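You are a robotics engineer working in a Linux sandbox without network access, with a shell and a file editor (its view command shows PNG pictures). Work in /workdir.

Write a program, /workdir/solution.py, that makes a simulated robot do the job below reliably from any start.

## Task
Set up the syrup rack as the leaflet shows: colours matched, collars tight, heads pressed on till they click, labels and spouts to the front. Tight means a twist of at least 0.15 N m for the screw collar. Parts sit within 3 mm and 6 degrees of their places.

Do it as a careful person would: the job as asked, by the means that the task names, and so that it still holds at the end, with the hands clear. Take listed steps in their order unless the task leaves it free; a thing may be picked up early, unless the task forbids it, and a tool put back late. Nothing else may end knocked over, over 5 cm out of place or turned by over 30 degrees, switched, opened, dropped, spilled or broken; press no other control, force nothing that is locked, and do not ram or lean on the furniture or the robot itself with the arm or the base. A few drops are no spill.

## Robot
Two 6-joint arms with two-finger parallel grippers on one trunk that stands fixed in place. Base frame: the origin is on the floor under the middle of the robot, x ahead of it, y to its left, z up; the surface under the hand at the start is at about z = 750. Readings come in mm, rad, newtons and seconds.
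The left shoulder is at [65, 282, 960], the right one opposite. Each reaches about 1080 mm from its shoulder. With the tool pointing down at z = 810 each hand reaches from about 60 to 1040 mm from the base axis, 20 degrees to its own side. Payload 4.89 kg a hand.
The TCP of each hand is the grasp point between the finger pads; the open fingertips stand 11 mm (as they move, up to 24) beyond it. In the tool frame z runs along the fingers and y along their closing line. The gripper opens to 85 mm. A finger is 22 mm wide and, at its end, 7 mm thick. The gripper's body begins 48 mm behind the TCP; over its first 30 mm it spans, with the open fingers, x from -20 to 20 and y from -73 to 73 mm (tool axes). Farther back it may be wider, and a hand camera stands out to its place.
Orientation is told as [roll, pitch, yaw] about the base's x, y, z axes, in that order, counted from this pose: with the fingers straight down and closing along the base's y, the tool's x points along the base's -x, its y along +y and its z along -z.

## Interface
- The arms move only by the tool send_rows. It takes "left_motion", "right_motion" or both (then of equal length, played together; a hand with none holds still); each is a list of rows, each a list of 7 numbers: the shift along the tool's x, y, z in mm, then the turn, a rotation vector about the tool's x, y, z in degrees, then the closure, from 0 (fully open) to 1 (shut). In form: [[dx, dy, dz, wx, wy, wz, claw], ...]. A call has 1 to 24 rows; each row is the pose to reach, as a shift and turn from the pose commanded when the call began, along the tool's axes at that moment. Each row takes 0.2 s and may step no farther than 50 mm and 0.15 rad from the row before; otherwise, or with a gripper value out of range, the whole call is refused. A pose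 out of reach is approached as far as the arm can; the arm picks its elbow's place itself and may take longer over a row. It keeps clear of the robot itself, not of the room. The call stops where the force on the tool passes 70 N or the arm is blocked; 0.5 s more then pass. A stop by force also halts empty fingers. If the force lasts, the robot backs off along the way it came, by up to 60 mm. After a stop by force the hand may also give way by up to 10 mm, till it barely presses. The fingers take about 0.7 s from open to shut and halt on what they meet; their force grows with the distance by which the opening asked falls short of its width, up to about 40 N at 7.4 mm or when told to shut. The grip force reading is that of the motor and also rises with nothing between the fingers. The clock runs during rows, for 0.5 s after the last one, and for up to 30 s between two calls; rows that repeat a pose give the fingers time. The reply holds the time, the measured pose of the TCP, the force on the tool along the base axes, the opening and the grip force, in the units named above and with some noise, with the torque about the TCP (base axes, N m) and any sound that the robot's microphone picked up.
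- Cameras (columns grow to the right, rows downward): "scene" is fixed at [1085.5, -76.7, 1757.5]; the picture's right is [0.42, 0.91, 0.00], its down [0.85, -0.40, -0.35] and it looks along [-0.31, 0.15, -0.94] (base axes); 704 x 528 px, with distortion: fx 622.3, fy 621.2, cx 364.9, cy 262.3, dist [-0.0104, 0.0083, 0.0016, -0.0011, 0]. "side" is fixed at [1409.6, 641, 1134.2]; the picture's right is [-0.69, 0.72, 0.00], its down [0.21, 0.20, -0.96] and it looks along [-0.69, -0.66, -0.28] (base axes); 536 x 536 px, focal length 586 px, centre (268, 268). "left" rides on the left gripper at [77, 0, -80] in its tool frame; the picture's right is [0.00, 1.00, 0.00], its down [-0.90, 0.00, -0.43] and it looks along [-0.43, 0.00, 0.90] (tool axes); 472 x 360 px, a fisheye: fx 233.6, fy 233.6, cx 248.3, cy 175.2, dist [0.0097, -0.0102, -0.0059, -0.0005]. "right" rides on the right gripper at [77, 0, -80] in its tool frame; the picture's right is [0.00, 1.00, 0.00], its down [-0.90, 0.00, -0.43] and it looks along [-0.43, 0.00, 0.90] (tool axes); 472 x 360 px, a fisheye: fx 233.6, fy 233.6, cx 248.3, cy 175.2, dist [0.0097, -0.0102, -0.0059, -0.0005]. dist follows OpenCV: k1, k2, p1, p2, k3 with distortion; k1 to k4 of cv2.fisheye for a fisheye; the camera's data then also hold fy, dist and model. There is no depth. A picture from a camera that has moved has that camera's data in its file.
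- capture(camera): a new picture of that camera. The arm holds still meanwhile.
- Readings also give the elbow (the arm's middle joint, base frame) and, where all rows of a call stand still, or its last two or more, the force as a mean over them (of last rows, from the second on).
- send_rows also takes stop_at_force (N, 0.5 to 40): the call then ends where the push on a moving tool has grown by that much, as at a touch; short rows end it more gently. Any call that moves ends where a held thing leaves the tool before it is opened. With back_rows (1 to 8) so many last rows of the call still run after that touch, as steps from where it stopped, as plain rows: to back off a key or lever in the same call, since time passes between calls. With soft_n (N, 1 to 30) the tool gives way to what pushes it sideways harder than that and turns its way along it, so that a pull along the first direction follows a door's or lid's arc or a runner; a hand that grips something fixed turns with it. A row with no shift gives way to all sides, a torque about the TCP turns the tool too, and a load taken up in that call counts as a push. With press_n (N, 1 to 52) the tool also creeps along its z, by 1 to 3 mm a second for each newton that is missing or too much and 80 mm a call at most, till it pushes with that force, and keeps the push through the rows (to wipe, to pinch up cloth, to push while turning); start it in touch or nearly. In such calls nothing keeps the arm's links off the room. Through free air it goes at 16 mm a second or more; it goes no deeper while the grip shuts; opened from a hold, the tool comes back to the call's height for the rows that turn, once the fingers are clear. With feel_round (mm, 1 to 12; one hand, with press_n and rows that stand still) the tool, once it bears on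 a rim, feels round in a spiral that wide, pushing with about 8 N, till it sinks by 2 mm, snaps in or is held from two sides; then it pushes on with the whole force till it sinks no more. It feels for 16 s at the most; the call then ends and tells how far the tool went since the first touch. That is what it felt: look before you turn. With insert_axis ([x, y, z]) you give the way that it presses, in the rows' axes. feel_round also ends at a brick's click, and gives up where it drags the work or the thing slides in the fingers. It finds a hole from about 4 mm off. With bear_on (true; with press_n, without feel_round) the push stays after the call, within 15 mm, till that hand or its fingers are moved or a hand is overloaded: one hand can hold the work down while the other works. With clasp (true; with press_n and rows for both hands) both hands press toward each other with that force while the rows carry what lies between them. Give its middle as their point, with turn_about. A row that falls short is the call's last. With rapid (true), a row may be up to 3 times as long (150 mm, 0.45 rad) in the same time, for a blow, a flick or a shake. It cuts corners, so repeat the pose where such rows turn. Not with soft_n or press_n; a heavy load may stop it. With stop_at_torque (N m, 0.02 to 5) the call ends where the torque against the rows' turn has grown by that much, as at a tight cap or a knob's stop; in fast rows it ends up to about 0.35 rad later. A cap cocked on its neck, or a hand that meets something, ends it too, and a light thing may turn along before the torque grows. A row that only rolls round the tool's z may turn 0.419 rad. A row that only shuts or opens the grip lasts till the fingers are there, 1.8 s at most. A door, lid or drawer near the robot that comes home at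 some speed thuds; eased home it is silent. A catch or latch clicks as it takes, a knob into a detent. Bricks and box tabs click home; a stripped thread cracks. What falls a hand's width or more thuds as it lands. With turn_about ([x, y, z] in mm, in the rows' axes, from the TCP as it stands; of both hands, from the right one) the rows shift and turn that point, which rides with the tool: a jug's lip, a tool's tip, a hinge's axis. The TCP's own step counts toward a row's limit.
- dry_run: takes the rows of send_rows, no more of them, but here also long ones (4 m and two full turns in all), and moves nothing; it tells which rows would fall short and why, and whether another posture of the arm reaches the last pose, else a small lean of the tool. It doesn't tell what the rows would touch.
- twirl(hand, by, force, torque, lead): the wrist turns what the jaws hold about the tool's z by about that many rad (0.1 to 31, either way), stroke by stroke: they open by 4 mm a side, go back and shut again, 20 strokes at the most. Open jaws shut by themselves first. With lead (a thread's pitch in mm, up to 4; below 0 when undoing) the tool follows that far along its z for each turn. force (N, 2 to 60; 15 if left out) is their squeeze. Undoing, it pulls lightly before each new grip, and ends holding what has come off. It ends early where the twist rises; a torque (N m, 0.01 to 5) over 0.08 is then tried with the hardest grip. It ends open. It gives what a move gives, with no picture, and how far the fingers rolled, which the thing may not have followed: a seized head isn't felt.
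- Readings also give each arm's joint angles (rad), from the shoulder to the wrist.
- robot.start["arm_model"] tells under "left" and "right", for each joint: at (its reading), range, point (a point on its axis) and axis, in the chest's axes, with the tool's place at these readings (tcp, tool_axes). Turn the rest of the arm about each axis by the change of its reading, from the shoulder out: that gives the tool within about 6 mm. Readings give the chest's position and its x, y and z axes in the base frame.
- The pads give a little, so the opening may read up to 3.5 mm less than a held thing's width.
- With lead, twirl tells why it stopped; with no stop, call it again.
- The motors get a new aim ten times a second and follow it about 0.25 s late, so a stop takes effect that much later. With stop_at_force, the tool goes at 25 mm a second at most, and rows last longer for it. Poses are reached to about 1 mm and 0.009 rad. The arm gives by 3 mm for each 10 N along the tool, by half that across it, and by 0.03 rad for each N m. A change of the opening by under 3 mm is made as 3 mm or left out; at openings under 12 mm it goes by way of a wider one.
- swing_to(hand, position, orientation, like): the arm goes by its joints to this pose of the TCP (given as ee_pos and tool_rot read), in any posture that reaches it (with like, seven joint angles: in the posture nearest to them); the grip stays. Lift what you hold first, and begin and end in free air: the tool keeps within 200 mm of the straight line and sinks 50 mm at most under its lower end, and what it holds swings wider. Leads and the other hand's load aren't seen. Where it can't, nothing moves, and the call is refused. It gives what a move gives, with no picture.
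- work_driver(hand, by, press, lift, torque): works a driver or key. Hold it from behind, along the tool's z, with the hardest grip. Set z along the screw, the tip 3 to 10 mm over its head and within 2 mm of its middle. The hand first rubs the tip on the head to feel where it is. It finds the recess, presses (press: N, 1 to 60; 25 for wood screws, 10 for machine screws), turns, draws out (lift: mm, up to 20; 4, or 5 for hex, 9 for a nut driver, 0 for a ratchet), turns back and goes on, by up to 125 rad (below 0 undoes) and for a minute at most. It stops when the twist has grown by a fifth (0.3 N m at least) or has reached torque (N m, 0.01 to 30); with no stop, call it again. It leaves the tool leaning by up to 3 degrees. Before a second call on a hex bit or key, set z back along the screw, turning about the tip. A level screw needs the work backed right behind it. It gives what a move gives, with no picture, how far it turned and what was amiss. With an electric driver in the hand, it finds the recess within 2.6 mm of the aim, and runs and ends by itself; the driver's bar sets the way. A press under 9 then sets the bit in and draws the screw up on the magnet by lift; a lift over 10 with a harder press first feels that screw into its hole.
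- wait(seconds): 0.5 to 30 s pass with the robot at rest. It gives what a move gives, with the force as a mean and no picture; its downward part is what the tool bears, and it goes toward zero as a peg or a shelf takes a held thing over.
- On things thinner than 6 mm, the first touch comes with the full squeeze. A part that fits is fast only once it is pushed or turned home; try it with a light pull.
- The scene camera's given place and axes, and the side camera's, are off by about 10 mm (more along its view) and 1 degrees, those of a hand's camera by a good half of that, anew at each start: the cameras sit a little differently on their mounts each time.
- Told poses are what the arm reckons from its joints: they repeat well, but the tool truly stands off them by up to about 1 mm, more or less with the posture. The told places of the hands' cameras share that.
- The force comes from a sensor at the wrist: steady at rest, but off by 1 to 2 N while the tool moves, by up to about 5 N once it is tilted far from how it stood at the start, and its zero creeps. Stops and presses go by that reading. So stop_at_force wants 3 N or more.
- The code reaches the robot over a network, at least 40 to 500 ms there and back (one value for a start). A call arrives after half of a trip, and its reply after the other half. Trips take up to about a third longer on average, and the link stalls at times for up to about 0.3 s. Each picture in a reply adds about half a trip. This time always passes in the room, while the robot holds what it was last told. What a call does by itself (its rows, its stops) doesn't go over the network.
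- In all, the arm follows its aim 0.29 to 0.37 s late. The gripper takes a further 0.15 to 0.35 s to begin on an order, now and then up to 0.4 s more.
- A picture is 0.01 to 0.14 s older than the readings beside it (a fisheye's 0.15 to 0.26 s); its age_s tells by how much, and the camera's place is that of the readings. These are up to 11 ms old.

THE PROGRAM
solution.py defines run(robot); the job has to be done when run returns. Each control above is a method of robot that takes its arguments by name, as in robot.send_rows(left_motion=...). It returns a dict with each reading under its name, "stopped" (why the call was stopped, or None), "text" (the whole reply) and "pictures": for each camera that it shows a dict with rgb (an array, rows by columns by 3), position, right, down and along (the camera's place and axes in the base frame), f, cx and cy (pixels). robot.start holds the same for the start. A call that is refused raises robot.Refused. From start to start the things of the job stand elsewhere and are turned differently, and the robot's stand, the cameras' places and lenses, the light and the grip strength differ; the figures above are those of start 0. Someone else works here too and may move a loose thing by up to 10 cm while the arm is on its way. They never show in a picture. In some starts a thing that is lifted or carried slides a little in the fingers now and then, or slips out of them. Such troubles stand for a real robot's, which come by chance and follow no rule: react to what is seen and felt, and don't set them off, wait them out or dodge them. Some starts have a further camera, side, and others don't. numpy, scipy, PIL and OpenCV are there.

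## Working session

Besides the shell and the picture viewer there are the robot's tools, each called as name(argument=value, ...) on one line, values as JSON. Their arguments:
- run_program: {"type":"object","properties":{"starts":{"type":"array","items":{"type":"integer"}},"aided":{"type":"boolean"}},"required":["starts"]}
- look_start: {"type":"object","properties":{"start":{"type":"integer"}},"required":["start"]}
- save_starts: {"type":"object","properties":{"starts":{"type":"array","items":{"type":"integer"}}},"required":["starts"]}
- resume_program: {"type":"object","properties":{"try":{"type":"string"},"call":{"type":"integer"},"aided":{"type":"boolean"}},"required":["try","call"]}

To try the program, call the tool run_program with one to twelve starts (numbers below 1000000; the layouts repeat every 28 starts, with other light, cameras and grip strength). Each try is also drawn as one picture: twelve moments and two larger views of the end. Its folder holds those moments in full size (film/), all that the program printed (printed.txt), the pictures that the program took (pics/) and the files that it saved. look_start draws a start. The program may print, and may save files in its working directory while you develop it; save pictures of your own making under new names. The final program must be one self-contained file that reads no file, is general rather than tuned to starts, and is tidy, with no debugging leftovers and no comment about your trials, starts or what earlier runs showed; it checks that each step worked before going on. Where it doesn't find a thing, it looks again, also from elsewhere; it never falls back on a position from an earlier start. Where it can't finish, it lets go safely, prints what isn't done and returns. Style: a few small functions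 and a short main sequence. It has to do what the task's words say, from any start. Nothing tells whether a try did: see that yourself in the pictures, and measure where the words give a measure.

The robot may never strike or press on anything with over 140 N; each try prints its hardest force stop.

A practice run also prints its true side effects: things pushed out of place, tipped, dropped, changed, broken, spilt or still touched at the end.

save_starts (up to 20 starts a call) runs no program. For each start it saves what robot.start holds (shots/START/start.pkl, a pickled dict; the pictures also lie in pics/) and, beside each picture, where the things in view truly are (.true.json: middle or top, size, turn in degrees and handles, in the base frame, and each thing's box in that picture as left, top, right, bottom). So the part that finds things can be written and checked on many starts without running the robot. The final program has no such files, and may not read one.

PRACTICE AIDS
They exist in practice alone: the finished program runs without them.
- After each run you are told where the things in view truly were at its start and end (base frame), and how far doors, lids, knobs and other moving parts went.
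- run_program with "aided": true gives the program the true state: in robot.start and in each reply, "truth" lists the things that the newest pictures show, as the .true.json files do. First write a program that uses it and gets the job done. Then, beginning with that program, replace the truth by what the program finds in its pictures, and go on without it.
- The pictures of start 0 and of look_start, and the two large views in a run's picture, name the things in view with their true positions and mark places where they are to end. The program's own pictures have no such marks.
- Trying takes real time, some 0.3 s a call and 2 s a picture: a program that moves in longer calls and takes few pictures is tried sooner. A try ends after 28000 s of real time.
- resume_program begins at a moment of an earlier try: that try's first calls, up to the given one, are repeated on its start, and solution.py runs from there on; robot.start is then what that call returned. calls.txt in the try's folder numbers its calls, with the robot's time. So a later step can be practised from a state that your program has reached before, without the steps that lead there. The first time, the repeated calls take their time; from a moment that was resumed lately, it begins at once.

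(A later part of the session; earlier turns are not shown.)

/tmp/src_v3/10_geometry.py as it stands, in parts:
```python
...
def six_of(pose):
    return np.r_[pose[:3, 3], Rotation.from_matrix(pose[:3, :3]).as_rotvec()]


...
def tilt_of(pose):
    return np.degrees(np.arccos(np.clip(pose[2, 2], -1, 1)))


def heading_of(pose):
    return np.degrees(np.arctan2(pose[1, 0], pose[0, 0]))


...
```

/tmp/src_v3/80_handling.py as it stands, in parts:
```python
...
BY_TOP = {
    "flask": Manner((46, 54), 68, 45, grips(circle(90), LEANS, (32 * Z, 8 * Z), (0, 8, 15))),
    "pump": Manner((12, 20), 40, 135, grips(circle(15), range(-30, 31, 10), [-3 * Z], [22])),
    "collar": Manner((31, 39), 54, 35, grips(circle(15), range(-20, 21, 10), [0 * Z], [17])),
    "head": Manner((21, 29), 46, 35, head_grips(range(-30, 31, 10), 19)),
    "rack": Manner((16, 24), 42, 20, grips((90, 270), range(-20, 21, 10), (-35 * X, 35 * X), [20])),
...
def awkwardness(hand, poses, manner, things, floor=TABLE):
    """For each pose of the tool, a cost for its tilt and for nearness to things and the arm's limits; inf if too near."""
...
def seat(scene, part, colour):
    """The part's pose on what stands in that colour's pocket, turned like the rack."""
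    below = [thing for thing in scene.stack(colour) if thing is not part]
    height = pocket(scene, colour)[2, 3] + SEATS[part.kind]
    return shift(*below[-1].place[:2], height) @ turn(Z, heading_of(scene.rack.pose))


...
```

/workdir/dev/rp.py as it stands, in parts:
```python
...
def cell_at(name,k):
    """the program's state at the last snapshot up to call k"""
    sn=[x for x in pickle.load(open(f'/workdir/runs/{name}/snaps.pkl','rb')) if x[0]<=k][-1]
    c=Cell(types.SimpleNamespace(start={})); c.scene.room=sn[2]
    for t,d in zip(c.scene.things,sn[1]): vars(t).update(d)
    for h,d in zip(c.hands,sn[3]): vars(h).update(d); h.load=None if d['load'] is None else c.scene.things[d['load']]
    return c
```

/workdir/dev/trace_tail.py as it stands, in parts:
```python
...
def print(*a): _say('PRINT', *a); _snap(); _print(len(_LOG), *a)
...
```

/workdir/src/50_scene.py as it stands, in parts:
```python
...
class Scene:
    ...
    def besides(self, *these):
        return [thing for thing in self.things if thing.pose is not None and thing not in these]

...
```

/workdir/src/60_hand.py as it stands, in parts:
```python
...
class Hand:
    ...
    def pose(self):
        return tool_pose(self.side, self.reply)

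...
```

run_program(starts=[88,89,90,91,92,93,94,95,96,97,98,99], aided=true)

```text
start 88: the program ran to its end; ended at 958 s after 362 calls; force stops 0; side effects: none; picture: runs/017_start88/film.png
truly, at the start (base frame, mm): syrup rack middle [692.0, -108.0, 768.0], turned -37.0 degrees; vanilla flask middle [745.0, -285.0, 825.0], turned -178.0 degrees; cream pump middle [645.0, 160.0, 840.0], turned 90.0 degrees; caramel flask middle [642.0, -283.0, 825.0], turned 25.0 degrees; orange pump middle [645.0, 232.0, 840.0], turned 90.0 degrees; mint flask middle [703.0, -366.0, 825.0], turned 64.0 degrees; green pump middle [645.0, 88.0, 840.0], turned 90.0 degrees; screw collar middle [815.0, 88.0, 766.0], turned 90.0 degrees; cream pump head middle [744.0, 232.0, 768.0], turned 90.0 degrees; screw collar middle [815.0, 160.0, 766.0], turned 90.0 degrees; orange pump head middle [741.0, 108.0, 768.0], turned -115.0 degrees; screw collar middle [820.0, 243.0, 766.0], turned -149.0 degrees; green pump head middle [744.0, 160.0, 768.0], turned 90.0 degrees; coffee cup middle [415.0, 188.0, 784.0], turned 176.0 degrees; narrow draining board middle [687.0, -313.0, 753.0], turned 90.0 degrees; wide draining board middle [730.0, 160.0, 814.0], turned 90.0 degrees
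truly, at the end (base frame, mm): syrup rack middle [675.0, -60.0, 768.0], turned -19.0 degrees; vanilla flask middle [607.0, -37.0, 827.0], turned -20.0 degrees; cream pump middle [608.0, -37.0, 858.0], turned 75.0 degrees; caramel flask middle [675.0, -61.0, 827.0], turned -18.0 degrees; orange pump middle [675.0, -61.0, 858.0], turned 54.0 degrees; mint flask middle [744.0, -83.0, 827.0], turned -18.0 degrees; green pump middle [744.0, -83.0, 858.0], turned 66.0 degrees; screw collar middle [675.0, -61.0, 892.0], turned -118.0 degrees; cream pump head middle [603.0, -50.0, 939.0], turned -20.0 degrees; screw collar middle [744.0, -83.0, 892.0], turned -120.0 degrees; orange pump head middle [671.0, -74.0, 939.0], turned -19.0 degrees; screw collar middle [607.0, -37.0, 892.0], turned 0.0 degrees; green pump head middle [739.0, -96.0, 939.0], turned -19.0 degrees; wooden tray middle [402.0, -530.0, 757.0], turned 91.0 degrees; saucer middle [445.0, 363.0, 761.0], turned -93.0 degrees

start 89: the program ran to its end; ended at 1160 s after 392 calls; force stops 0; side effects: none; picture: runs/017_start89/film.png
truly, at the start (base frame, mm): syrup rack middle [710.0, -82.0, 768.0], turned -134.0 degrees; vanilla flask middle [848.0, -245.0, 825.0], turned 168.0 degrees; cream pump middle [645.0, 210.0, 840.0], turned 90.0 degrees; caramel flask middle [629.0, -342.0, 825.0], turned -99.0 degrees; orange pump middle [645.0, 282.0, 840.0], turned 90.0 degrees; mint flask middle [728.0, -276.0, 825.0], turned -17.0 degrees; green pump middle [645.0, 138.0, 840.0], turned 90.0 degrees; screw collar middle [815.0, 138.0, 766.0], turned 90.0 degrees; cream pump head middle [744.0, 282.0, 768.0], turned 90.0 degrees; screw collar middle [832.0, 209.0, 766.0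], turned 12.0 degrees; orange pump head middle [744.0, 138.0, 768.0], turned 90.0 degrees; screw collar middle [815.0, 282.0, 766.0], turned 90.0 degrees; green pump head middle [718.0, 221.0, 768.0], turned 52.0 degrees; leaflet middle [455.0, -72.0, 883.0], turned 88.0 degrees; wide draining board middle [730.0, 210.0, 814.0], turned 90.0 degrees; coffee cup middle [389.0, 236.0, 784.0], turned -176.0 degrees
truly, at the end (base frame, mm): syrup rack middle [710.0, -82.0, 768.0], turned -134.0 degrees; vanilla flask middle [761.0, -31.0, 827.0], turned -134.0 degrees; cream pump middle [761.0, -30.0, 858.0], turned 25.0 degrees; caramel flask middle [711.0, -83.0, 827.0], turned -133.0 degrees; orange pump middle [711.0, -83.0, 858.0], turned -54.0 degrees; mint flask middle [661.0, -134.0, 827.0], turned -133.0 degrees; green pump middle [661.0, -134.0, 858.0], turned -44.0 degrees; screw collar middle [661.0, -134.0, 892.0], turned 139.0 degrees; cream pump head middle [751.0, -21.0, 939.0], turned -134.0 degrees; screw collar middle [761.0, -31.0, 892.0], turned 42.0 degrees; orange pump head middle [701.0, -73.0, 939.0], turned -134.0 degrees; screw collar middle [711.0, -83.0, 892.0], turned 111.0 degrees; green pump head middle [651.0, -124.0, 938.0], turned -136.0 degrees; saucer middle [415.0, 428.0, 761.0], turned -83.0 degrees; wooden tray middle [381.0, -471.0, 757.0], turned 93.0 degrees; coffee cup middle [389.0, 236.0, 784.0], turned -176.0 degrees
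69 the orange flask slipped out of the fingers

start 90: the program ran to its end; ended at 1066 s after 370 calls; force stops 0; side effects: none; picture: runs/017_start90/film.png
truly, at the start (base frame, mm): syrup rack middle [707.0, -122.0, 768.0], turned -130.0 degrees; vanilla flask middle [857.0, -376.0, 825.0], turned -78.0 degrees; cream pump middle [645.0, 160.0, 840.0], turned 90.0 degrees; caramel flask middle [626.0, -394.0, 825.0], turned 81.0 degrees; orange pump middle [645.0, 232.0, 840.0], turned 90.0 degrees; mint flask middle [731.0, -377.0, 825.0], turned 101.0 degrees; green pump middle [645.0, 88.0, 840.0], turned 90.0 degrees; screw collar middle [815.0, 88.0, 766.0], turned 90.0 degrees; cream pump head middle [744.0, 232.0, 768.0], turned 90.0 degrees; screw collar middle [815.0, 160.0, 766.0], turned 90.0 degrees; orange pump head middle [744.0, 88.0, 768.0], turned 90.0 degrees; screw collar middle [815.0, 232.0, 766.0], turned 90.0 degrees; green pump head middle [744.0, 160.0, 768.0], turned 90.0 degrees; leaflet middle [451.0, -113.0, 883.0], turned 87.0 degrees; coffee cup middle [427.0, 188.0, 784.0], turned 175.0 degrees; wide draining board middle [730.0, 160.0, 814.0], turned 90.0 degrees
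truly, at the end (base frame, mm): syrup rack middle [707.0, -122.0, 768.0], turned -130.0 degrees; vanilla flask middle [754.0, -68.0, 827.0], turned -130.0 degrees; cream pump middle [754.0, -68.0, 858.0], turned -32.0 degrees; caramel flask middle [706.0, -123.0, 827.0], turned -130.0 degrees; orange pump middle [707.0, -122.0, 858.0], turned 85.0 degrees; mint flask middle [660.0, -177.0, 827.0], turned -130.0 degrees; green pump middle [661.0, -177.0, 858.0], turned -54.0 degrees; screw collar middle [754.0, -68.0, 892.0], turned 120.0 degrees; cream pump head middle [744.0, -59.0, 939.0], turned -131.0 degrees; screw collar middle [706.0, -123.0, 892.0], turned 122.0 degrees; orange pump head middle [696.0, -114.0, 939.0], turned -129.0 degrees; screw collar middle [660.0, -177.0, 892.0], turned 123.0 degrees; green pump head middle [650.0, -168.0, 939.0], turned -130.0 degrees; wooden tray middle [429.0, -512.0, 757.0], turned 86.0 degrees; saucer middle [410.0, 368.0, 761.0], turned -97.0 degrees
89 the orange flask slipped out of the fingers

start 91: the program ran to its end; ended at 1105 s after 368 calls; force stops 0; side effects: none; picture: runs/017_start91/film.png
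truly, at the start (base frame, mm): syrup rack middle [791.0, 74.0, 768.0], turned 90.0 degrees; vanilla flask middle [894.0, -173.0, 825.0], turned 54.0 degrees; cream pump middle [695.0, 360.0, 840.0], turned 90.0 degrees; caramel flask middle [675.0, -193.0, 825.0], turned -90.0 degrees; orange pump middle [695.0, 432.0, 840.0], turned 90.0 degrees; mint flask middle [729.0, -286.0, 775.0], turned 69.0 degrees; green pump middle [695.0, 288.0, 840.0], turned 90.0 degrees; screw collar middle [865.0, 288.0, 766.0], turned 90.0 degrees; cream pump head middle [790.0, 448.0, 768.0], turned -140.0 degrees; screw collar middle [865.0, 360.0, 766.0], turned 90.0 degrees; orange pump head middle [794.0, 288.0, 768.0], turned 90.0 degrees; screw collar middle [877.0, 437.0, 766.0], turned 35.0 degrees; green pump head middle [799.0, 364.0, 768.0], turned -45.0 degrees; wide draining board middle [780.0, 360.0, 814.0], turned 90.0 degrees; coffee cup middle [459.0, 388.0, 784.0], turned -178.0 degrees; leaflet middle [513.0, 104.0, 883.0], turned 91.0 degrees
truly, at the end (base frame, mm): syrup rack middle [751.0, 43.0, 768.0], turned 91.0 degrees; vanilla flask middle [753.0, -30.0, 827.0], turned 91.0 degrees; cream pump middle [753.0, -30.0, 858.0], turned -177.0 degrees; caramel flask middle [750.0, 43.0, 827.0], turned 92.0 degrees; orange pump middle [750.0, 44.0, 858.0], turned 171.0 degrees; mint flask middle [749.0, 114.0, 827.0], turned 92.0 degrees; green pump middle [750.0, 114.0, 858.0], turned -153.0 degrees; screw collar middle [750.0, 43.0, 892.0], turned -23.0 degrees; cream pump head middle [767.0, -30.0, 939.0], turned 90.0 degrees; screw collar middle [753.0, -30.0, 892.0], turned 23.0 degrees; orange pump head middle [764.0, 43.0, 939.0], turned 89.0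 degrees; screw collar middle [749.0, 114.0, 892.0], turned -62.0 degrees; green pump head middle [764.0, 114.0, 939.0], turned 90.0 degrees; saucer middle [456.0, 540.0, 761.0], turned -85.0 degrees; coffee cup middle [459.0, 388.0, 784.0], turned -178.0 degrees; cloth napkin middle [335.0, 429.0, 752.0], its own corners [[286.0, 490.0, 751.0], [280.0, 476.0, 753.0], [285.0, 478.0, 753.0], [286.0, 483.0, 755.0]], 28% lying open

start 92: the program ran to its end; ended at 992 s after 366 calls; force stops 0; side effects: none; picture: runs/017_start92/film.png
truly, at the start (base frame, mm): syrup rack middle [713.0, 135.0, 768.0], turned -171.0 degrees; vanilla flask middle [782.0, -199.0, 825.0], turned -51.0 degrees; cream pump middle [645.0, 360.0, 840.0], turned 90.0 degrees; caramel flask middle [771.0, -106.0, 825.0], turned -105.0 degrees; orange pump middle [645.0, 432.0, 840.0], turned 90.0 degrees; mint flask middle [586.0, -182.0, 825.0], turned -89.0 degrees; green pump middle [645.0, 288.0, 840.0], turned 90.0 degrees; screw collar middle [815.0, 288.0, 766.0], turned 90.0 degrees; cream pump head middle [744.0, 454.0, 768.0], turned -107.0 degrees; screw collar middle [815.0, 360.0, 766.0], turned 90.0 degrees; orange pump head middle [744.0, 288.0, 768.0], turned 90.0 degrees; screw collar middle [815.0, 432.0, 766.0], turned 90.0 degrees; green pump head middle [744.0, 360.0, 768.0], turned 90.0 degrees; leaflet middle [440.0, 100.0, 883.0], turned 90.0 degrees; narrow draining board middle [705.0, -157.0, 753.0], turned 92.0 degrees; coffee cup middle [389.0, 382.0, 784.0], turned 179.0 degrees
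truly, at the end (base frame, mm): syrup rack middle [682.0, 104.0, 768.0], turned -171.0 degrees; vanilla flask middle [755.0, 115.0, 827.0], turned -171.0 degrees; cream pump middle [754.0, 115.0, 858.0], turned -80.0 degrees; caramel flask middle [683.0, 104.0, 827.0], turned -169.0 degrees; orange pump middle [683.0, 104.0, 858.0], turned -79.0 degrees; mint flask middle [612.0, 92.0, 827.0], turned -170.0 degrees; green pump middle [612.0, 93.0, 858.0], turned -84.0 degrees; screw collar middle [612.0, 92.0, 892.0], turned 87.0 degrees; cream pump head middle [752.0, 128.0, 939.0], turned -171.0 degrees; screw collar middle [683.0, 104.0, 892.0], turned 98.0 degrees; orange pump head middle [680.0, 117.0, 939.0], turned -169.0 degrees; screw collar middle [755.0, 115.0, 892.0], turned 81.0 degrees; green pump head middle [609.0, 106.0, 939.0], turned -170.0 degrees; coffee cup middle [389.0, 382.0, 784.0], turned 179.0 degrees; saucer middle [499.0, 549.0, 761.0], turned -92.0 degrees; cloth napkin middle [285.0, 429.0, 752.0], its own corners [[236.0, 490.0, 751.0], [230.0, 476.0, 753.0], [235.0, 478.0, 753.0], [236.0, 483.0, 755.0]], 28% lying open

start 93: the program ran to its end; ended at 895 s after 337 calls; force stops 0; side effects: none; picture: runs/017_start93/film.png
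truly, at the start (base frame, mm): syrup rack middle [699.0, 42.0, 768.0], turned -115.0 degrees; vanilla flask middle [779.0, -213.0, 825.0], turned 56.0 degrees; cream pump middle [645.0, 310.0, 840.0], turned 90.0 degrees; caramel flask middle [633.0, -239.0, 825.0], turned 65.0 degrees; orange pump middle [645.0, 382.0, 840.0], turned 90.0 degrees; mint flask middle [720.0, -133.0, 825.0], turned -157.0 degrees; green pump middle [645.0, 238.0, 840.0], turned 90.0 degrees; screw collar middle [824.0, 252.0, 766.0], turned -18.0 degrees; cream pump head middle [744.0, 382.0, 768.0], turned 90.0 degrees; screw collar middle [815.0, 310.0, 766.0], turned 90.0 degrees; orange pump head middle [744.0, 238.0, 768.0], turned 90.0 degrees; screw collar middle [815.0, 382.0, 766.0], turned 90.0 degrees; green pump head middle [744.0, 310.0, 768.0], turned 90.0 degrees; wide draining board middle [730.0, 310.0, 814.0], turned 90.0 degrees; narrow draining board middle [711.0, -183.0, 753.0], turned 99.0 degrees; coffee cup middle [413.0, 334.0, 784.0], turned -175.0 degrees
truly, at the end (base frame, mm): syrup rack middle [699.0, 42.0, 768.0], turned -115.0 degrees; vanilla flask middle [730.0, 108.0, 827.0], turned -114.0 degrees; cream pump middle [730.0, 108.0, 858.0], turned -23.0 degrees; caramel flask middle [700.0, 43.0, 827.0], turned -114.0 degrees; orange pump middle [700.0, 43.0, 858.0], turned -33.0 degrees; mint flask middle [669.0, -23.0, 827.0], turned -115.0 degrees; green pump middle [669.0, -23.0, 858.0], turned -22.0 degrees; screw collar middle [669.0, -23.0, 892.0], turned 50.0 degrees; cream pump head middle [717.0, 113.0, 939.0], turned -114.0 degrees; screw collar middle [700.0, 43.0, 892.0], turned 145.0 degrees; orange pump head middle [688.0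, 49.0, 939.0], turned -116.0 degrees; screw collar middle [730.0, 108.0, 892.0], turned 146.0 degrees; green pump head middle [657.0, -17.0, 939.0], turned -115.0 degrees; saucer middle [406.0, 512.0, 761.0], turned -81.0 degrees; coffee cup middle [413.0, 334.0, 784.0], turned -175.0 degrees; wooden tray middle [402.0, -332.0, 757.0], turned 89.0 degrees

start 94: the program ran to its end; ended at 1435 s after 485 calls; force stops 0; side effects: none; picture: runs/017_start94/film.png
truly, at the start (base frame, mm): syrup rack middle [850.0, 93.0, 768.0], turned 37.0 degrees; vanilla flask middle [923.0, -77.0, 823.0], turned 141.0 degrees; cream pump middle [745.0, 360.0, 840.0], turned 90.0 degrees; caramel flask middle [959.0, -187.0, 825.0], turned -99.0 degrees; orange pump middle [745.0, 432.0, 840.0], turned 90.0 degrees; mint flask middle [827.0, -287.0, 775.0], turned -177.0 degrees; green pump middle [745.0, 288.0, 840.0], turned 90.0 degrees; screw collar middle [915.0, 288.0, 766.0], turned 90.0 degrees; cream pump head middle [844.0, 432.0, 768.0], turned 90.0 degrees; screw collar middle [915.0, 360.0, 766.0], turned 90.0 degrees; orange pump head middle [844.0, 288.0, 768.0], turned 90.0 degrees; screw collar middle [915.0, 432.0, 766.0], turned 90.0 degrees; green pump head middle [836.0, 354.0, 768.0], turned -22.0 degrees; coffee cup middle [518.0, 380.0, 784.0], turned -179.0 degrees; saucer middle [521.0, 566.0, 761.0], turned -62.0 degrees; wooden tray middle [521.0, -309.0, 757.0], turned 93.0 degrees
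truly, at the end (base frame, mm): syrup rack middle [747.0, 60.0, 768.0], turned 97.0 degrees; vanilla flask middle [756.0, -12.0, 827.0], turned 97.0 degrees; cream pump middle [756.0, -12.0, 858.0], turned 165.0 degrees; caramel flask middle [747.0, 61.0, 827.0], turned 96.0 degrees; orange pump middle [747.0, 61.0, 858.0], turned -177.0 degrees; mint flask middle [738.0, 132.0, 827.0], turned 99.0 degrees; green pump middle [738.0, 132.0, 858.0], turned -175.0 degrees; screw collar middle [738.0, 132.0, 892.0], turned 6.0 degrees; cream pump head middle [769.0, -11.0, 939.0], turned 95.0 degrees; screw collar middle [747.0, 61.0, 892.0], turned 5.0 degrees; orange pump head middle [761.0, 62.0, 939.0], turned 96.0 degrees; screw collar middle [756.0, -12.0, 892.0], turned -12.0 degrees; green pump head middle [752.0, 134.0, 939.0], turned 98.0 degrees; saucer middle [521.0, 566.0, 761.0], turned -62.0 degrees; coffee cup middle [518.0, 380.0, 784.0], turned -179.0 degrees; cloth napkin middle [385.0, 429.0, 752.0], its own corners [[336.0, 490.0, 751.0], [330.0, 476.0, 753.0], [335.0, 478.0, 753.0], [336.0, 483.0, 755.0]], 28% lying open
220 the orange pump is not where it was
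271 the fingers did not get the collar

start 95: the program ran to its end; ended at 1109 s after 392 calls; force stops 0; side effects: none; picture: runs/017_start95/film.png
truly, at the start (base frame, mm): syrup rack middle [728.0, -5.0, 768.0], turned 88.0 degrees; vanilla flask middle [814.0, -247.0, 825.0], turned 93.0 degrees; cream pump middle [645.0, 260.0, 840.0], turned 90.0 degrees; caramel flask middle [736.0, -318.0, 824.0], turned 125.0 degrees; orange pump middle [645.0, 332.0, 840.0], turned 90.0 degrees; mint flask middle [651.0, -116.0, 775.0], turned -152.0 degrees; green pump middle [645.0, 188.0, 840.0], turned 90.0 degrees; screw collar middle [815.0, 188.0, 766.0], turned 90.0 degrees; cream pump head middle [732.0, 331.0, 768.0], turned 128.0 degrees; screw collar middle [815.0, 260.0, 766.0], turned 90.0 degrees; orange pump head middle [744.0, 188.0, 768.0], turned 90.0 degrees; screw collar middle [815.0, 332.0, 766.0], turned 90.0 degrees; green pump head middle [744.0, 260.0, 768.0], turned 90.0 degrees; coffee cup middle [426.0, 283.0, 784.0], turned 179.0 degrees; leaflet middle [453.0, -15.0, 883.0], turned 89.0 degrees; narrow draining board middle [724.0, -251.0, 753.0], turned 93.0 degrees
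truly, at the end (base frame, mm): syrup rack middle [728.0, -5.0, 768.0], turned 87.0 degrees; vanilla flask middle [724.0, -78.0, 827.0], turned 88.0 degrees; cream pump middle [724.0, -78.0, 858.0], turned -155.0 degrees; caramel flask middle [728.0, -6.0, 827.0], turned 87.0 degrees; orange pump middle [728.0, -6.0, 858.0], turned 173.0 degrees; mint flask middle [732.0, 66.0, 827.0], turned 88.0 degrees; green pump middle [732.0, 66.0, 858.0], turned 177.0 degrees; screw collar middle [732.0, 66.0, 892.0], turned -21.0 degrees; cream pump head middle [732.0, 331.0, 768.0], turned 128.0 degrees; screw collar middle [728.0, -6.0, 892.0], turned 1.0 degrees; orange pump head middle [742.0, -7.0, 939.0], turned 87.0 degrees; screw collar middle [724.0, -78.0, 892.0], turned -23.0 degrees; green pump head middle [745.0, 65.0, 939.0], turned 88.0 degrees; saucer middle [462.0, 462.0, 761.0], turned -69.0 degrees; wooden tray middle [404.0, -405.0, 757.0], turned 94.0 degrees; coffee cup middle [426.0, 283.0, 784.0], turned 179.0 degrees
243 the fingers did not get the collar
338 no hand has a free grip on the cream head
338 no hand has a free grip on the cream head
338 no hand has a free grip on the cream head
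338 no hand has a free grip on the cream head
338 no hand has a free grip on the cream head
338 no hand has a free grip on the cream head
338 no hand has a free grip on the cream head
338 no hand has a free grip on the cream head
338 no hand has a free grip on the cream head
338 no hand has a free grip on the cream head
390 Not done: the cream set, from its head on.

start 96: the program ran to its end; ended at 1283 s after 471 calls; force stops 0; side effects: none; picture: runs/017_start96/film.png
truly, at the start (base frame, mm): syrup rack middle [716.0, 62.0, 768.0], turned 174.0 degrees; vanilla flask middle [592.0, -323.0, 775.0], turned -125.0 degrees; cream pump middle [645.0, 310.0, 840.0], turned 90.0 degrees; caramel flask middle [711.0, -148.0, 825.0], turned -142.0 degrees; orange pump middle [645.0, 382.0, 840.0], turned 90.0 degrees; mint flask middle [746.0, -333.0, 775.0], turned 95.0 degrees; green pump middle [645.0, 238.0, 840.0], turned 90.0 degrees; screw collar middle [815.0, 238.0, 766.0], turned 90.0 degrees; cream pump head middle [718.0, 370.0, 768.0], turned -108.0 degrees; screw collar middle [815.0, 310.0, 766.0], turned 90.0 degrees; orange pump head middle [744.0, 238.0, 768.0], turned 90.0 degrees; screw collar middle [815.0, 382.0, 766.0], turned 90.0 degrees; green pump head middle [744.0, 310.0, 768.0], turned 90.0 degrees; leaflet middle [457.0, 20.0, 883.0], turned 87.0 degrees; coffee cup middle [415.0, 338.0, 784.0], turned 175.0 degrees; wide draining board middle [730.0, 310.0, 814.0], turned 90.0 degrees
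truly, at the end (base frame, mm): syrup rack middle [716.0, 62.0, 768.0], turned 174.0 degrees; vanilla flask middle [788.0, 54.0, 827.0], turned 174.0 degrees; cream pump middle [788.0, 54.0, 858.0], turned -91.0 degrees; caramel flask middle [717.0, 61.0, 827.0], turned 174.0 degrees; orange pump middle [716.0, 61.0, 858.0], turned -109.0 degrees; mint flask middle [645.0, 69.0, 827.0], turned 175.0 degrees; green pump middle [645.0, 69.0, 858.0], turned -91.0 degrees; screw collar middle [645.0, 69.0, 892.0], turned 65.0 degrees; cream pump head middle [790.0, 68.0, 939.0], turned 173.0 degrees; screw collar middle [717.0, 61.0, 892.0], turned 98.0 degrees; orange pump head middle [718.0, 75.0, 939.0], turned 174.0 degrees; screw collar middle [788.0, 54.0, 892.0], turned 80.0 degrees; green pump head middle [646.0, 83.0, 939.0], turned 176.0 degrees; saucer middle [455.0, 516.0, 761.0], turned -117.0 degrees; coffee cup middle [415.0, 338.0, 784.0], turned 175.0 degrees; wooden tray middle [429.0, -369.0, 757.0], turned 92.0 degrees
73 the green flask is not where it was

start 97: the program ran to its end; ended at 1187 s after 434 calls; force stops 0; side effects: none; picture: runs/017_start97/film.png
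truly, at the start (base frame, mm): syrup rack middle [746.0, 8.0, 768.0], turned 163.0 degrees; vanilla flask middle [854.0, -238.0, 825.0], turned 76.0 degrees; cream pump middle [645.0, 260.0, 840.0], turned 90.0 degrees; caramel flask middle [622.0, -276.0, 825.0], turned -131.0 degrees; orange pump middle [645.0, 332.0, 840.0], turned 90.0 degrees; mint flask middle [741.0, -278.0, 825.0], turned 29.0 degrees; green pump middle [645.0, 188.0, 840.0], turned 90.0 degrees; screw collar middle [815.0, 188.0, 766.0], turned 90.0 degrees; cream pump head middle [744.0, 332.0, 768.0], turned 90.0 degrees; screw collar middle [815.0, 260.0, 766.0], turned 90.0 degrees; orange pump head middle [744.0, 188.0, 768.0], turned 90.0 degrees; screw collar middle [831.0, 342.0, 766.0], turned 133.0 degrees; green pump head middle [751.0, 271.0, 768.0], turned 138.0 degrees; leaflet middle [462.0, -22.0, 883.0], turned 94.0 degrees; wide draining board middle [730.0, 260.0, 814.0], turned 90.0 degrees; narrow draining board middle [724.0, -229.0, 753.0], turned 90.0 degrees
truly, at the end (base frame, mm): syrup rack middle [731.0, 26.0, 768.0], turned 163.0 degrees; vanilla flask middle [801.0, 4.0, 827.0], turned 163.0 degrees; cream pump middle [801.0, 3.0, 858.0], turned 111.0 degrees; caramel flask middle [731.0, 25.0, 827.0], turned 163.0 degrees; orange pump middle [732.0, 25.0, 858.0], turned -109.0 degrees; mint flask middle [663.0, 47.0, 827.0], turned 162.0 degrees; green pump middle [664.0, 46.0, 858.0], turned -103.0 degrees; screw collar middle [663.0, 47.0, 892.0], turned 68.0 degrees; cream pump head middle [805.0, 17.0, 939.0], turned 164.0 degrees; screw collar middle [731.0, 25.0, 892.0], turned 116.0 degrees; orange pump head middle [736.0, 38.0, 939.0], turned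 161.0 degrees; screw collar middle [801.0, 4.0, 892.0], turned 90.0 degrees; green pump head middle [668.0, 60.0, 939.0], turned 164.0 degrees; saucer middle [423.0, 453.0, 761.0], turned -103.0 degrees; wooden tray middle [435.0, -426.0, 757.0], turned 90.0 degrees; coffee cup middle [394.0, 286.0, 784.0], turned -175.0 degrees
94 there is nothing under the orange flask
285 the fingers did not get the collar

start 98: the program ran to its end; ended at 1214 s after 476 calls; force stops 0; side effects: none; picture: runs/017_start98/film.png
truly, at the start (base frame, mm): syrup rack middle [719.0, 36.0, 768.0], turned -9.0 degrees; vanilla flask middle [709.0, -56.0, 788.0], turned -96.0 degrees; cream pump middle [645.0, 310.0, 840.0], turned 90.0 degrees; caramel flask middle [532.0, -178.0, 818.0], turned 176.0 degrees; orange pump middle [645.0, 382.0, 840.0], turned 90.0 degrees; mint flask middle [673.0, -329.0, 775.0], turned 69.0 degrees; green pump middle [645.0, 238.0, 840.0], turned 90.0 degrees; screw collar middle [815.0, 238.0, 766.0], turned 90.0 degrees; cream pump head middle [744.0, 382.0, 768.0], turned 90.0 degrees; screw collar middle [815.0, 310.0, 766.0], turned 90.0 degrees; orange pump head middle [744.0, 238.0, 768.0], turned 90.0 degrees; screw collar middle [830.0, 391.0, 766.0], turned 108.0 degrees; green pump head middle [744.0, 310.0, 768.0], turned 90.0 degrees; narrow draining board middle [720.0, -190.0, 753.0], turned 90.0 degrees; coffee cup middle [416.0, 340.0, 784.0], turned -180.0 degrees; wide draining board middle [730.0, 310.0, 814.0], turned 90.0 degrees
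truly, at the end (base frame, mm): syrup rack middle [719.0, 36.0, 768.0], turned -9.0 degrees; vanilla flask middle [648.0, 47.0, 827.0], turned -8.0 degrees; cream pump middle [647.0, 47.0, 858.0], turned 88.0 degrees; caramel flask middle [719.0, 36.0, 827.0], turned -8.0 degrees; orange pump middle [719.0, 35.0, 858.0], turned 96.0 degrees; mint flask middle [790.0, 25.0, 827.0], turned -8.0 degrees; green pump middle [791.0, 25.0, 858.0], turned 71.0 degrees; screw collar middle [790.0, 25.0, 892.0], turned -107.0 degrees; cream pump head middle [646.0, 33.0, 939.0], turned -7.0 degrees; screw collar middle [719.0, 36.0, 892.0], turned -107.0 degrees; orange pump head middle [717.0, 22.0, 939.0], turned -10.0 degrees; screw collar middle [648.0, 47.0, 892.0], turned -101.0 degrees; green pump head middle [789.0, 11.0, 939.0], turned -9.0 degrees; saucer middle [492.0, 511.0, 761.0], turned -75.0 degrees; coffee cup middle [416.0, 340.0, 784.0], turned -180.0 degrees; wooden tray middle [431.0, -380.0, 757.0], turned 91.0 degrees

start 99: the program ran to its end; ended at 976 s after 359 calls; force stops 0; side effects: none; picture: runs/017_start99/film.png
truly, at the start (base frame, mm): syrup rack middle [700.0, -23.0, 768.0], turned -7.0 degrees; vanilla flask middle [688.0, -104.0, 797.0], turned -97.0 degrees; cream pump middle [645.0, 260.0, 840.0], turned 90.0 degrees; caramel flask middle [623.0, -274.0, 825.0], turned 69.0 degrees; orange pump middle [645.0, 332.0, 840.0], turned 90.0 degrees; mint flask middle [718.0, -273.0, 825.0], turned -156.0 degrees; green pump middle [645.0, 188.0, 840.0], turned 90.0 degrees; screw collar middle [815.0, 188.0, 766.0], turned 90.0 degrees; cream pump head middle [744.0, 332.0, 768.0], turned 90.0 degrees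; screw collar middle [815.0, 260.0, 766.0], turned 90.0 degrees; orange pump head middle [744.0, 188.0, 768.0], turned 90.0 degrees; screw collar middle [815.0, 332.0, 766.0], turned 90.0 degrees; green pump head middle [744.0, 260.0, 768.0], turned 90.0 degrees; leaflet middle [440.0, 0.0, 883.0], turned 90.0 degrees; coffee cup middle [419.0, 292.0, 784.0], turned 177.0 degrees; narrow draining board middle [722.0, -241.0, 753.0], turned 91.0 degrees
truly, at the end (base frame, mm): syrup rack middle [700.0, -23.0, 768.0], turned -7.0 degrees; vanilla flask middle [629.0, -15.0, 827.0], turned -8.0 degrees; cream pump middle [629.0, -15.0, 858.0], turned 87.0 degrees; caramel flask middle [700.0, -24.0, 827.0], turned -7.0 degrees; orange pump middle [700.0, -24.0, 858.0], turned 87.0 degrees; mint flask middle [772.0, -32.0, 827.0], turned -7.0 degrees; green pump middle [772.0, -32.0, 858.0], turned 89.0 degrees; screw collar middle [772.0, -32.0, 892.0], turned -115.0 degrees; cream pump head middle [628.0, -29.0, 939.0], turned -5.0 degrees; screw collar middle [700.0, -24.0, 892.0], turned -115.0 degrees; orange pump head middle [698.0, -38.0, 939.0], turned -8.0 degrees; screw collar middle [629.0, -15.0, 892.0], turned -114.0 degrees; green pump head middle [770.0, -46.0, 939.0], turned -7.0 degrees; saucer middle [425.0, 459.0, 761.0], turned -76.0 degrees; wooden tray middle [418.0, -409.0, 757.0], turned 83.0 degrees; coffee cup middle [419.0, 292.0, 784.0], turned 177.0 degrees
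```

```bash
cd /workdir && for r in runs/017_start*; do echo "== $r"; grep -E '!!|PRINT' $r/trace.txt | cut -c1-210 | uniq | head -14; done
```

```text
== runs/017_start88
327   !! MOVED orange pump head [670. -75. 947.] -> [671. -74. 939.] yaw -19.0 -19.0 tilt 0 0 in tool [-14.1   3.7  22.7] [-14.4   3.5  18.8]
== runs/017_start89
 69 PRINT the orange flask slipped out of the fingers
 70  !! MOVED caramel flask [ 630. -343.  825.] -> [ 616. -430.  775.] yaw -98.0 -99.0 tilt 1 90 in tool [-0.3  1.2 76.8] [ 36.4 -81.2 220.5]
 89    !! MOVED caramel flask [ 616. -429.  820.] -> [ 641. -455.  988.] yaw -100.0 5.0 tilt 90 37 in tool [ 6.8 -0.  20.7] [ 5.1  0.2 23.5]
 93    !! MOVED caramel flask [ 648. -464.  821.] -> [ 652. -462.  819.] yaw 30.0 30.0 tilt 4 0 in tool [ 5.  -0.5 23.3] [ 3.3 -0.6 27.9]
130  !! MOVED mint flask [ 727. -276.  870.] -> [ 674. -154. 1008.] yaw -18.0 -115.0 tilt 1 0 in tool [ 1.2 -0.6 31.2] [ 1.6 -0.2 34.8]
202   !! MOVED screw collar1 [832. 209. 801.] -> [792.  35. 970.] yaw 13.0 -80.0 tilt 0 0 in tool [-0.1  0.2 16.9] [-0.8 -0.2 13. ]
370   !! MOVED green pump head [717. 221. 803.] -> [ 704.   44. 1011.] yaw 53.0 -53.0 tilt 0 13 in tool [12.2 -0.2 17.8] [12.2  3.8 16.2]
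== runs/017_start90
 89 PRINT the orange flask slipped out of the fingers
== runs/017_start91
== runs/017_start92
== runs/017_start93
== runs/017_start94
136  !! MOVED vanilla flask [755. -12. 906.] -> [755. -12. 827.] yaw 98.0 98.0 tilt 0 0 in tool [ 1.5  0.4 32.5] [ 1.3  0.8 38.2]
220 PRINT the orange pump is not where it was
268   !! MOVED screw collar2 [917. 431. 766.] -> [903. 405. 766.] yaw 90.0 90.0 tilt 0 0 in tool [ 0.  -1.7 92.1] [ 14.9 -29.6  77. ]
271 PRINT the fingers did not get the collar
466   !! MOVED green pump head [783. 174. 988.] -> [751. 135. 996.] yaw 71.0 96.0 tilt 1 3 in tool [-14.2   6.4  22.6] [-10.8   5.7  23.4]
== runs/017_start95
238   !! MOVED screw collar1 [816. 260. 766.] -> [803. 317. 766.] yaw 90.0 86.0 tilt 0 0 in tool [ 1.1  0.  76.8] [-46.9 -32.7  17.7]
243 PRINT the fingers did not get the collar
299   !! MOVED screw collar1 [727.  -6. 896.] -> [728.  -6. 892.] yaw -160.0 1.0 tilt 0 0 in tool [ 1.8  0.1 18. ] [-1.6 -0.5 18.5]
335   !! MOVED screw collar0 [732.  68. 896.] -> [731.  66. 892.] yaw 177.0 -22.0 tilt 0 0 in tool [ 1.7 -0.1 18. ] [-1.3 -0.7 18.3]
338 PRINT no hand has a free grip on the cream head
390 PRINT Not done: the cream set, from its head on.
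== runs/017_start96
 72   !! MOVED mint flask [ 746. -333.  775.] -> [ 688. -386.  775.] yaw 95.0 -80.0 tilt 90 90
 73 PRINT the green flask is not where it was
361   !! MOVED mint flask [647.  70. 828.] -> [644.  70. 827.] yaw 174.0 174.0 tilt 2 0 in tool [-2.2  0.1 96.5] [-1.3  0.3 99.9]
361   !! MOVED green pump [648.  70. 859.] -> [645.  70. 858.] yaw -94.0 -93.0 tilt 3 0 in tool [-1.1  0.4 65.5] [-0.3  0.6 68.9]
367   !! MOVED screw collar0 [648.  70. 906.] -> [645.  70. 896.] yaw -99.0 -99.0 tilt 1 0 in tool [ 1.4  0.5 17.7] [-1.7 -0.  27.7]
== runs/017_start97
 93  !! MOVED caramel flask [731.  26. 907.] -> [730.  26. 827.] yaw 162.0 163.0 tilt 0 0 in tool [ 0.5  0.2 31.1] [-0.6  0.3 27.3]
 94 PRINT there is nothing under the orange flask
280   !! MOVED screw collar0 [816. 188. 766.] -> [819. 264. 766.] yaw 90.0 92.0 tilt 0 0 in tool [ 0.8 -1.4 77.3] [12.9 73.8 16.9]
285 PRINT the fingers did not get the collar
338   !! MOVED screw collar0 [666.  48. 906.] -> [663.  47. 896.] yaw -93.0 -93.0 tilt 1 0 in tool [ 2.5 -0.  14.7] [-0.6  0.3 24.7]
== runs/017_start98
115    !! MOVED mint flask [ 720. -315.  820.] -> [ 720. -318.  819.] yaw 90.0 90.0 tilt 2 0 in tool [ 5.8 -0.3 20.2] [ 4.4 -0.3 23.1]
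== runs/017_start99
211   !! MOVED screw collar2 [629. -14. 896.] -> [628. -15. 892.] yaw 86.0 -114.0 tilt 0 0 in tool [ 1.4  0.5 17.6] [-1.9  0.  17.1]
```

```bash
cd /workdir && cat dev/rp.py | head -70; cat dev/tr.sh; cat dev/traced.txt; cat dev/dry.py
```

```text
# helpers for looking into a recorded try
exec(open('/workdir/dev/env.py').read())
import replay as RP
def rec(name):
    start,log=RP.recorded(name); return start,log
def view_at(log,k,err=np.zeros(6)):
    """k = call number (1-based) of a capture"""
    n,a,r=log[k-1]; assert n=='capture',n
    j=k-2
    while 'left_ee_pos' not in log[j][2]: j-=1
    p=r['pictures'][a['camera']]; p={**p,'rgb':cv2.imdecode(p['rgb'],1)}
    v=View(p,robot_balls(log[j][2]),err); v.read=log[j][2]; v.camera=a['camera']; v.truth=r.get('truth'); v.tool=tool_pose(a['camera'],v.read); return v
def cal(name,log):
    f=f'/workdir/cache/cal_{name}.pkl'
    if not os.path.exists(f):
        E={}
        for s in SIDES:
            ks=[k+1 for k,e in enumerate(log) if e[0]=='capture' and e[1]['camera']==s][:6]
            E[s]=calibrate([view_at(log,k) for k in ks])
        pickle.dump(E,open(f,'wb'))
    return pickle.load(open(f,'rb'))
def cview(name,k):
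    s,log=rec(name); E=cal(name,log); return view_at(log,k,E[log[k-1][1]['camera']])
def cell_at(name,k):
    """the program's state at the last snapshot up to call k"""
    sn=[x for x in pickle.load(open(f'/workdir/runs/{name}/snaps.pkl','rb')) if x[0]<=k][-1]
    c=Cell(types.SimpleNamespace(start={})); c.scene.room=sn[2]
    for t,d in zip(c.scene.things,sn[1]): vars(t).update(d)
    for h,d in zip(c.hands,sn[3]): vars(h).update(d); h.load=None if d['load'] is None else c.scene.things[d['load']]
    return c
#!/bin/bash
# tr.sh RUN FROM TO
awk -v a=$2 -v b=$3 '$1>=a && $1<=b' /workdir/runs/$1/trace.txt | sed -e "s/{'stopped': .stopped in row/STOP/; s/FORCE line, as far along as the tool got.}//; s/(right hand)://; s/(left hand)://; s/send_rows //; s/  */ /g; s/true h/h/; s/{'stop_at_force': \([0-9]*\)}/saf\1/" | cut -c1-${4:-230}
right_flask stand_aside set_up_rack seat_flask insert_pump fit_collar put_on_collar tighten_collar fit_head put_on_head press_head turn_head set_down pass_over
Scene.find Scene.locate Scene.adopt Scene.find_front confirm sight_head aim_at_stem lower plan plan_passing take
# kinematic stand-in: tests plans and routes only
exec(open('/workdir/dev/env.py').read())
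import traceback
POSE={}; W={}; STAT={}
Hand.pose=property(lambda h:POSE[h.side]); Hand.width=property(lambda h:W[h.side]); Hand.push=0
def send(h,poses,**o):
    for a,b in zip([h.pose]+list(poses),poses):
        d=six_of(inv(a)@b); assert length(d[:3])<50 and length(d[3:])<0.15,('step',d)
    J=backward(h.side,np.array(poses)); STAT['rows']+=len(poses)+5
    g=h.clearance(J,h.width,[t for t in h.scene.besides(h.load) if length(t.place-STAT.get('at',0))>1])
    if joint_room(J).min()<-0.06: STAT['log'].append('limit %.2f %s'%(joint_room(J).min(),np.nan_to_num(np.minimum(J-JOINT_RANGE[:,0],JOINT_RANGE[:,1]-J),nan=-1).min(0).argmin()))
    if STAT.get('travel') and g.min()<3: STAT['log'].append('gap %.0f'%g.min())
    POSE[h.side]=poses[-1]; W[h.side]=h.opening or STAT['w']; h.reply={'stopped':None,'text':'','heard':'snap' if o.get('stop_at_force')==40 else ''}; h.mind_load(); return False
Hand.send=send; Hand.look=lambda h:None
_tr=Hand.travel
def tr(h,p): STAT['travel']=1; _tr(h,p); STAT['travel']=0
Hand.travel=tr
confirm=lambda *a,**k:1; sight_head=lambda *a,**k:1; refit=lambda *a:(np.eye(4),1)
_take=take
_plan=plan
def plan(c,t,G,C):
    r=_plan(c,t,G,C)
    if r:
        h,m,g,goal=r; STAT['h']=h; STAT['w']=m.widths[0]+3; lean=180-tilt_of(g); pl=180-tilt_of(t.pose@g)
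        if lean>1 or pl>1 or t.kind=='rack': STAT['log'].append('%s:%s %.0f>%.0f%s'%(h.side[0],str(t).replace(' ','_'),pl,lean,' EDGE'*(m.opening>70)))
    return r
def lower(h,goal,start,beyond=4):
    h.settle_at(shift(z=start)@goal@inv(h.hold)); h.glide(goal@inv(h.hold)); return 11 if start==26 else 0
_co=close_on
def close_on(h,t,m,g,goal): STAT['w']=m.widths[0]+3; _co(h,t,m,g,goal)
def know(c,t): t.sure=True
Cell.know=know; Cell.get_to_know=lambda c:None
def dry(poses,room):
    POSE.update(right=shift(577,-234,1120)@DOWN,left=shift(659,309,1130)@DOWN); W.update(left=85,right=85); STAT.update(rows=0,log=[])
    i=Cell.__init__
    def init(c,r):
        i(c,r); c.scene.room=room; STAT['cell']=c
        for t,p in zip(c.scene.things,poses): t.pose=p; t.sure=True
    Cell.__init__=init
    try: run(types.SimpleNamespace(start={},Refused=KeyError,twirl=lambda **k:{'stopped':'twist','fingers rolled':9}))
    finally: Cell.__init__=i
if __name__=='__main__':
  for s in ([int(a) for a in sys.argv[2:]] or sorted(surveys()))[int(sys.argv[1])::2]:
    poses,room=pickle.load(open(f'cache/found{s}.pkl','rb')); t0=time.time()
    print=lambda *a:STAT['log'].append('PRINT '+' '.join(map(str,a)))
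    dry(poses,room); del print
    print(s,'%.0fs'%(time.time()-t0),'rows',STAT['rows'],'rack',length(STAT['cell'].scene.rack.place-poses[2][:3,3]).round(),*dict.fromkeys(STAT['log']),sep=' | ',flush=True)
```

```bash
cd /workdir && grep -E 'cream head' runs/017_start95/trace.txt | head -8 | cut -c1-220; cat > /tmp/a.py <<'E'
exec(open('/workdir/dev/rp.py').read())
c=cell_at('017_start95',338); s=c.scene; h=s.heads['cream']
print(six_of(h.pose), heading_of(h.pose), tilt_of(h.pose), heading_of(s.rack.pose), s.rack.place)
goal=seat(s,h,'cream'); print(goal[:3,3])
m=BY_TOP['head']; others=s.besides(h)
for hand in c.hands:
    a=awkwardness(hand,h.pose@m.grips,m,others); b=awkwardness(hand,goal@m.grips,m,others)
    print(hand.side); print(a.reshape(-1,7).round(0)); print(b.reshape(-1,7).round(0))
E
python3 /tmp/a.py
```

```text
 40 locate  cream head  -> (721.5 324.4 768.5 h128.7 t0.0) 0.57 None UNSURE  
 40 adopt  cream head (721.5 324.4 768.5 h128.7 t0.0)  ->  (721.4 324.4 768.5 h128.8 t0.0)   err[0.4 2.2 0.5] true h128.0 t0
 40 find  cream head  -> 0.57 (721.4 324.4 768.5 h128.8 t0.0)   err[0.4 2.2 0.5] true h128.0 t0
338  put_on_head  cream head cream
338   plan  cream head   ->  (721.4 324.4 768.5 h128.8 t0.0)   err[0.4 2.2 0.5] true h128.0 t0
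338   take  cream head   ->  (721.4 324.4 768.5 h128.8 t0.0)   err[0.4 2.2 0.5] true h128.0 t0
338 PRINT no hand has a free grip on the cream head
338  put_on_head  cream head cream
[721.44 324.4  768.5    0.     0.     2.25] 128.76166898868087 1.9186176448475686e-05 87.597599388754 [727.93  -4.84 767.52]
[725.11 -76.82 938.52]
right
[[inf inf inf inf inf inf inf]
 [inf inf inf inf inf inf inf]
 [inf inf inf inf inf inf inf]
 [inf inf inf inf inf inf inf]
 [inf inf inf inf inf inf inf]
 [inf inf inf inf inf inf inf]
 [inf inf inf inf inf inf inf]
 [inf inf inf inf inf inf inf]
 [inf inf inf inf inf inf inf]
 [inf inf inf inf inf inf inf]]
[[ 2.  1.  1.  0.  1.  1.  5.]
 [ 2.  1.  1.  0.  1.  2. inf]
 [ 2.  1.  1.  0.  1. inf inf]
 [ 2.  1.  1.  0.  1. inf inf]
 [ 2.  1.  1.  0.  1. inf inf]
 [ 5.  1.  1.  0.  1.  1.  2.]
 [inf inf inf inf inf inf inf]
 [inf  2.  1.  0.  1.  1.  2.]
 [inf inf  3.  2.  3.  3.  4.]
 [inf inf inf inf inf inf inf]]
left
[[inf inf inf inf inf  8.  2.]
 [inf inf inf inf inf  9.  2.]
 [inf inf inf inf inf  7.  2.]
 [inf inf inf inf inf  3.  2.]
 [inf inf inf inf inf inf  2.]
 [inf inf inf inf inf inf inf]
 [ 2. inf inf inf inf inf inf]
 [ 5.  4.  3.  2. inf inf inf]
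 [ 3.  1.  1. inf inf inf inf]
 [ 2.  1. inf inf inf inf inf]]
[[ 2.  1.  1.  0. inf inf inf]
 [ 2.  1.  1.  0. inf inf inf]
 [ 2.  1.  1.  0. inf inf inf]
 [ 2.  1.  1.  0. inf inf inf]
 [ 2.  1.  1.  0. inf inf inf]
 [inf inf inf inf inf inf inf]
 [inf inf inf  0.  1.  1.  2.]
 [inf inf inf inf inf inf inf]
 [inf inf inf  1.  1.  2.  2.]
 [inf inf inf  0.  1.  1.  2.]]
```

```bash
cd /workdir && dev/tr.sh 017_start94 205 232 200; echo; dev/tr.sh 017_start97 84 104 200; echo;  dev/tr.sh 017_start90 78 110 200
```

```text
209 take cream pump -> left (754.1 -7.1 905.5 h96.9 t0.0) (746.7 361.5 1022.6 h24.9 t0.3) err[ 1.8 1.3 134.6] h90.0 t0
211 confirm [cream flask+0] -> 0.67 (756.4 -9.2 826.5 h95.6 t0.0) err[ 1.4 1.8 -0.5] h98.0 t0
214 lower left (756.4 -9.2 905.5 h96.9 t0.0) 140 5.50 -> 0.28 (755.7 -9.1 905.8 h96.9 t0.1) err[ 0.8 -1.2 -150.2] h162.0 t1
217 confirm [cream flask+1] -> 0.51 (757.8 -8.7 905.5 h97.9 t0.0) err[ 1.8 2.3 -0.5] h164.0 t0
217 insert_pump cream
217 insert_pump -> True
217 insert_pump orange
217 plan orange pump -> left (-0.0 -0.0 19.0 h-90.0 t180.0) (747.4 60.4 905.5 h126.9 t0.0) (746.5 433.8 888.0 h6.3 t0.0) err[0.5 1.8 0. ] h90.0 t0
220 confirm [orange pump+0] -> (746.5 433.8 888.0 h6.3 t0.0) UNSURE err[0.5 1.8 0. ] h90.0 t0
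220 take orange pump -> (746.5 433.8 888.0 h6.3 t0.0) UNSURE err[0.5 1.8 0. ] h90.0 t0
220 PRINT the orange pump is not where it was
220 insert_pump orange
231 locate board -> (832.2 361.4 756.0 h-0.0 t0.0) 0.77 (831.8 361.6 756.0 h0.0 t0.0) 
231 adopt board (832.2 361.4 756.0 h-0.0 t0.0) -> (832.2 361.4 756.0 h-0.0 t0.0) 
231 find board -> 0.77 (832.2 361.4 756.0 h-0.0 t0.0) 
231 locate orange pump True -> (747.1 433.3 888.0 h2.8 t0.0) 0.56 (746.5 433.8 888.0 h6.3 t0.0) UNSURE err[0.5 1.8 0. ] h90.0 t0
231 adopt orange pump (747.1 433.3 888.0 h2.8 t0.0) -> (747.1 433.3 888.0 h2.8 t0.0) err[1.1 1.3 0. ] h90.0 t0
231 plan orange pump -> left (0.0 0.0 19.0 h90.0 t180.0) (747.4 60.4 905.5 h96.9 t0.0) (747.1 433.3 888.0 h2.8 t0.0) err[1.1 1.3 0. ] h90.0 t0

 86 take orange flask -> right (731.4 25.7 826.5 h162.6 t0.0) (622.1 -275.5 869.6 h-130.7 t0.4) err[ 0.1 0.5 44.6] h-131.0 t0
 90 confirm [rack+1] -> 0.87 (731.3 25.7 767.5 h162.7 t0.0) err[ 0.3 0.7 -0.5] h163.0 t0
 93 !! MOVED caramel flask [731. 26. 907.] -> [730. 26. 827.] yaw 162.0 163.0 tilt 0 0 in tool [ 0.5 0.2 31.1] [-0.6 0.3 27.3]
 94 lower right (731.3 25.7 826.5 h162.7 t0.0) 80 5.50 -> (731.0 25.7 906.2 h162.7 t0.2) err[ -1. 0.7 -29.8] h162.0 t0
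 94 PRINT there is nothing under the orange flask
 94 seat_flask orange

 80 confirm [rack+0] -> 0.87 (706.0 -122.1 767.5 h-130.4 t0.0) err[-1. -0.1 -0.5] h-130.0 t0
 80 confirm [cream flask+0] -> 0.85 (752.8 -67.1 826.5 h-130.6 t0.0) err[-0.2 -0.1 -0.5] h-130.0 t0
 80 seat_flask cream
 80 seat_flask -> True
 80 seat_flask orange
 80 plan orange flask -> right (0.0 0.0 32.0 h180.0 t180.0) (706.0 -122.1 826.5 h-130.4 t0.0) (625.3 -393.3 824.7 h84.4 t0.0) err[-0.7 0.7 -0.3] h81.0 t0
 80 plan orange flask -> right (0.0 0.0 32.0 h180.0 t180.0) (706.0 -122.1 826.5 h-130.4 t0.0) (625.3 -393.3 824.7 h84.4 t0.0) err[-0.7 0.7 -0.3] h81.0 t0
 83 confirm [orange flask+0] -> 0.51 (624.4 -393.7 824.7 h80.6 t0.0) err[-1.6 0.3 -0.3] h81.0 t0
 89 * {} [624.2, -393.3, 901.6] F [-0.9, 1.2, 0.0] T [-0.16, -0.1, -0.02] w 39.4 STOP 5 the held thing left the tool; the commanded pose is now the measured one'}
 89 take orange flask -> (624.2 -393.5 818.9 h80.5 t0.4) UNSURE err[-1.8 0.5 -6.1] h81.0 t0
 89 PRINT the orange flask slipped out of the fingers
 89 seat_flask orange
 98 locate orange flask True -> (622.0 -392.1 825.5 h80.5 t0.4) 0.56 (624.2 -393.5 818.9 h80.5 t0.4) UNSURE err[ 2.2 -0.5 -6.1] h81.0 t0
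 98 adopt orange flask (622.0 -392.1 825.5 h80.5 t0.4) -> (621.7 -392.1 824.7 h81.0 t0.0) FACES? err[-0.3 0.9 -0.3] h81.0 t0
 98 find_front orange flask -> (621.7 -392.1 824.7 h81.0 t0.0) err[-0.3 0.9 -0.3] h81.0 t0
 98 plan orange flask -> right (0.0 0.0 32.0 h180.0 t180.0) (706.0 -122.1 826.5 h-130.4 t0.0) (621.7 -392.1 824.7 h81.0 t0.0) err[-0.3 0.9 -0.3] h81.0 t0
 98 plan orange flask -> right (0.0 0.0 32.0 h180.0 t180.0) (706.0 -122.1 826.5 h-130.4 t0.0) (621.7 -392.1 824.7 h81.0 t0.0) err[-0.3 0.9 -0.3] h81.0 t0
102 confirm [orange flask+0] -> 0.50 (620.9 -392.2 824.7 h80.5 t0.0) err[-1.1 0.8 -0.3] h81.0 t0
108 take orange flask -> right (706.0 -122.1 826.5 h-130.4 t0.0) (620.6 -391.9 869.9 h80.8 t0.3) err[-1.4 1.1 44.9] h81.0 t0
```

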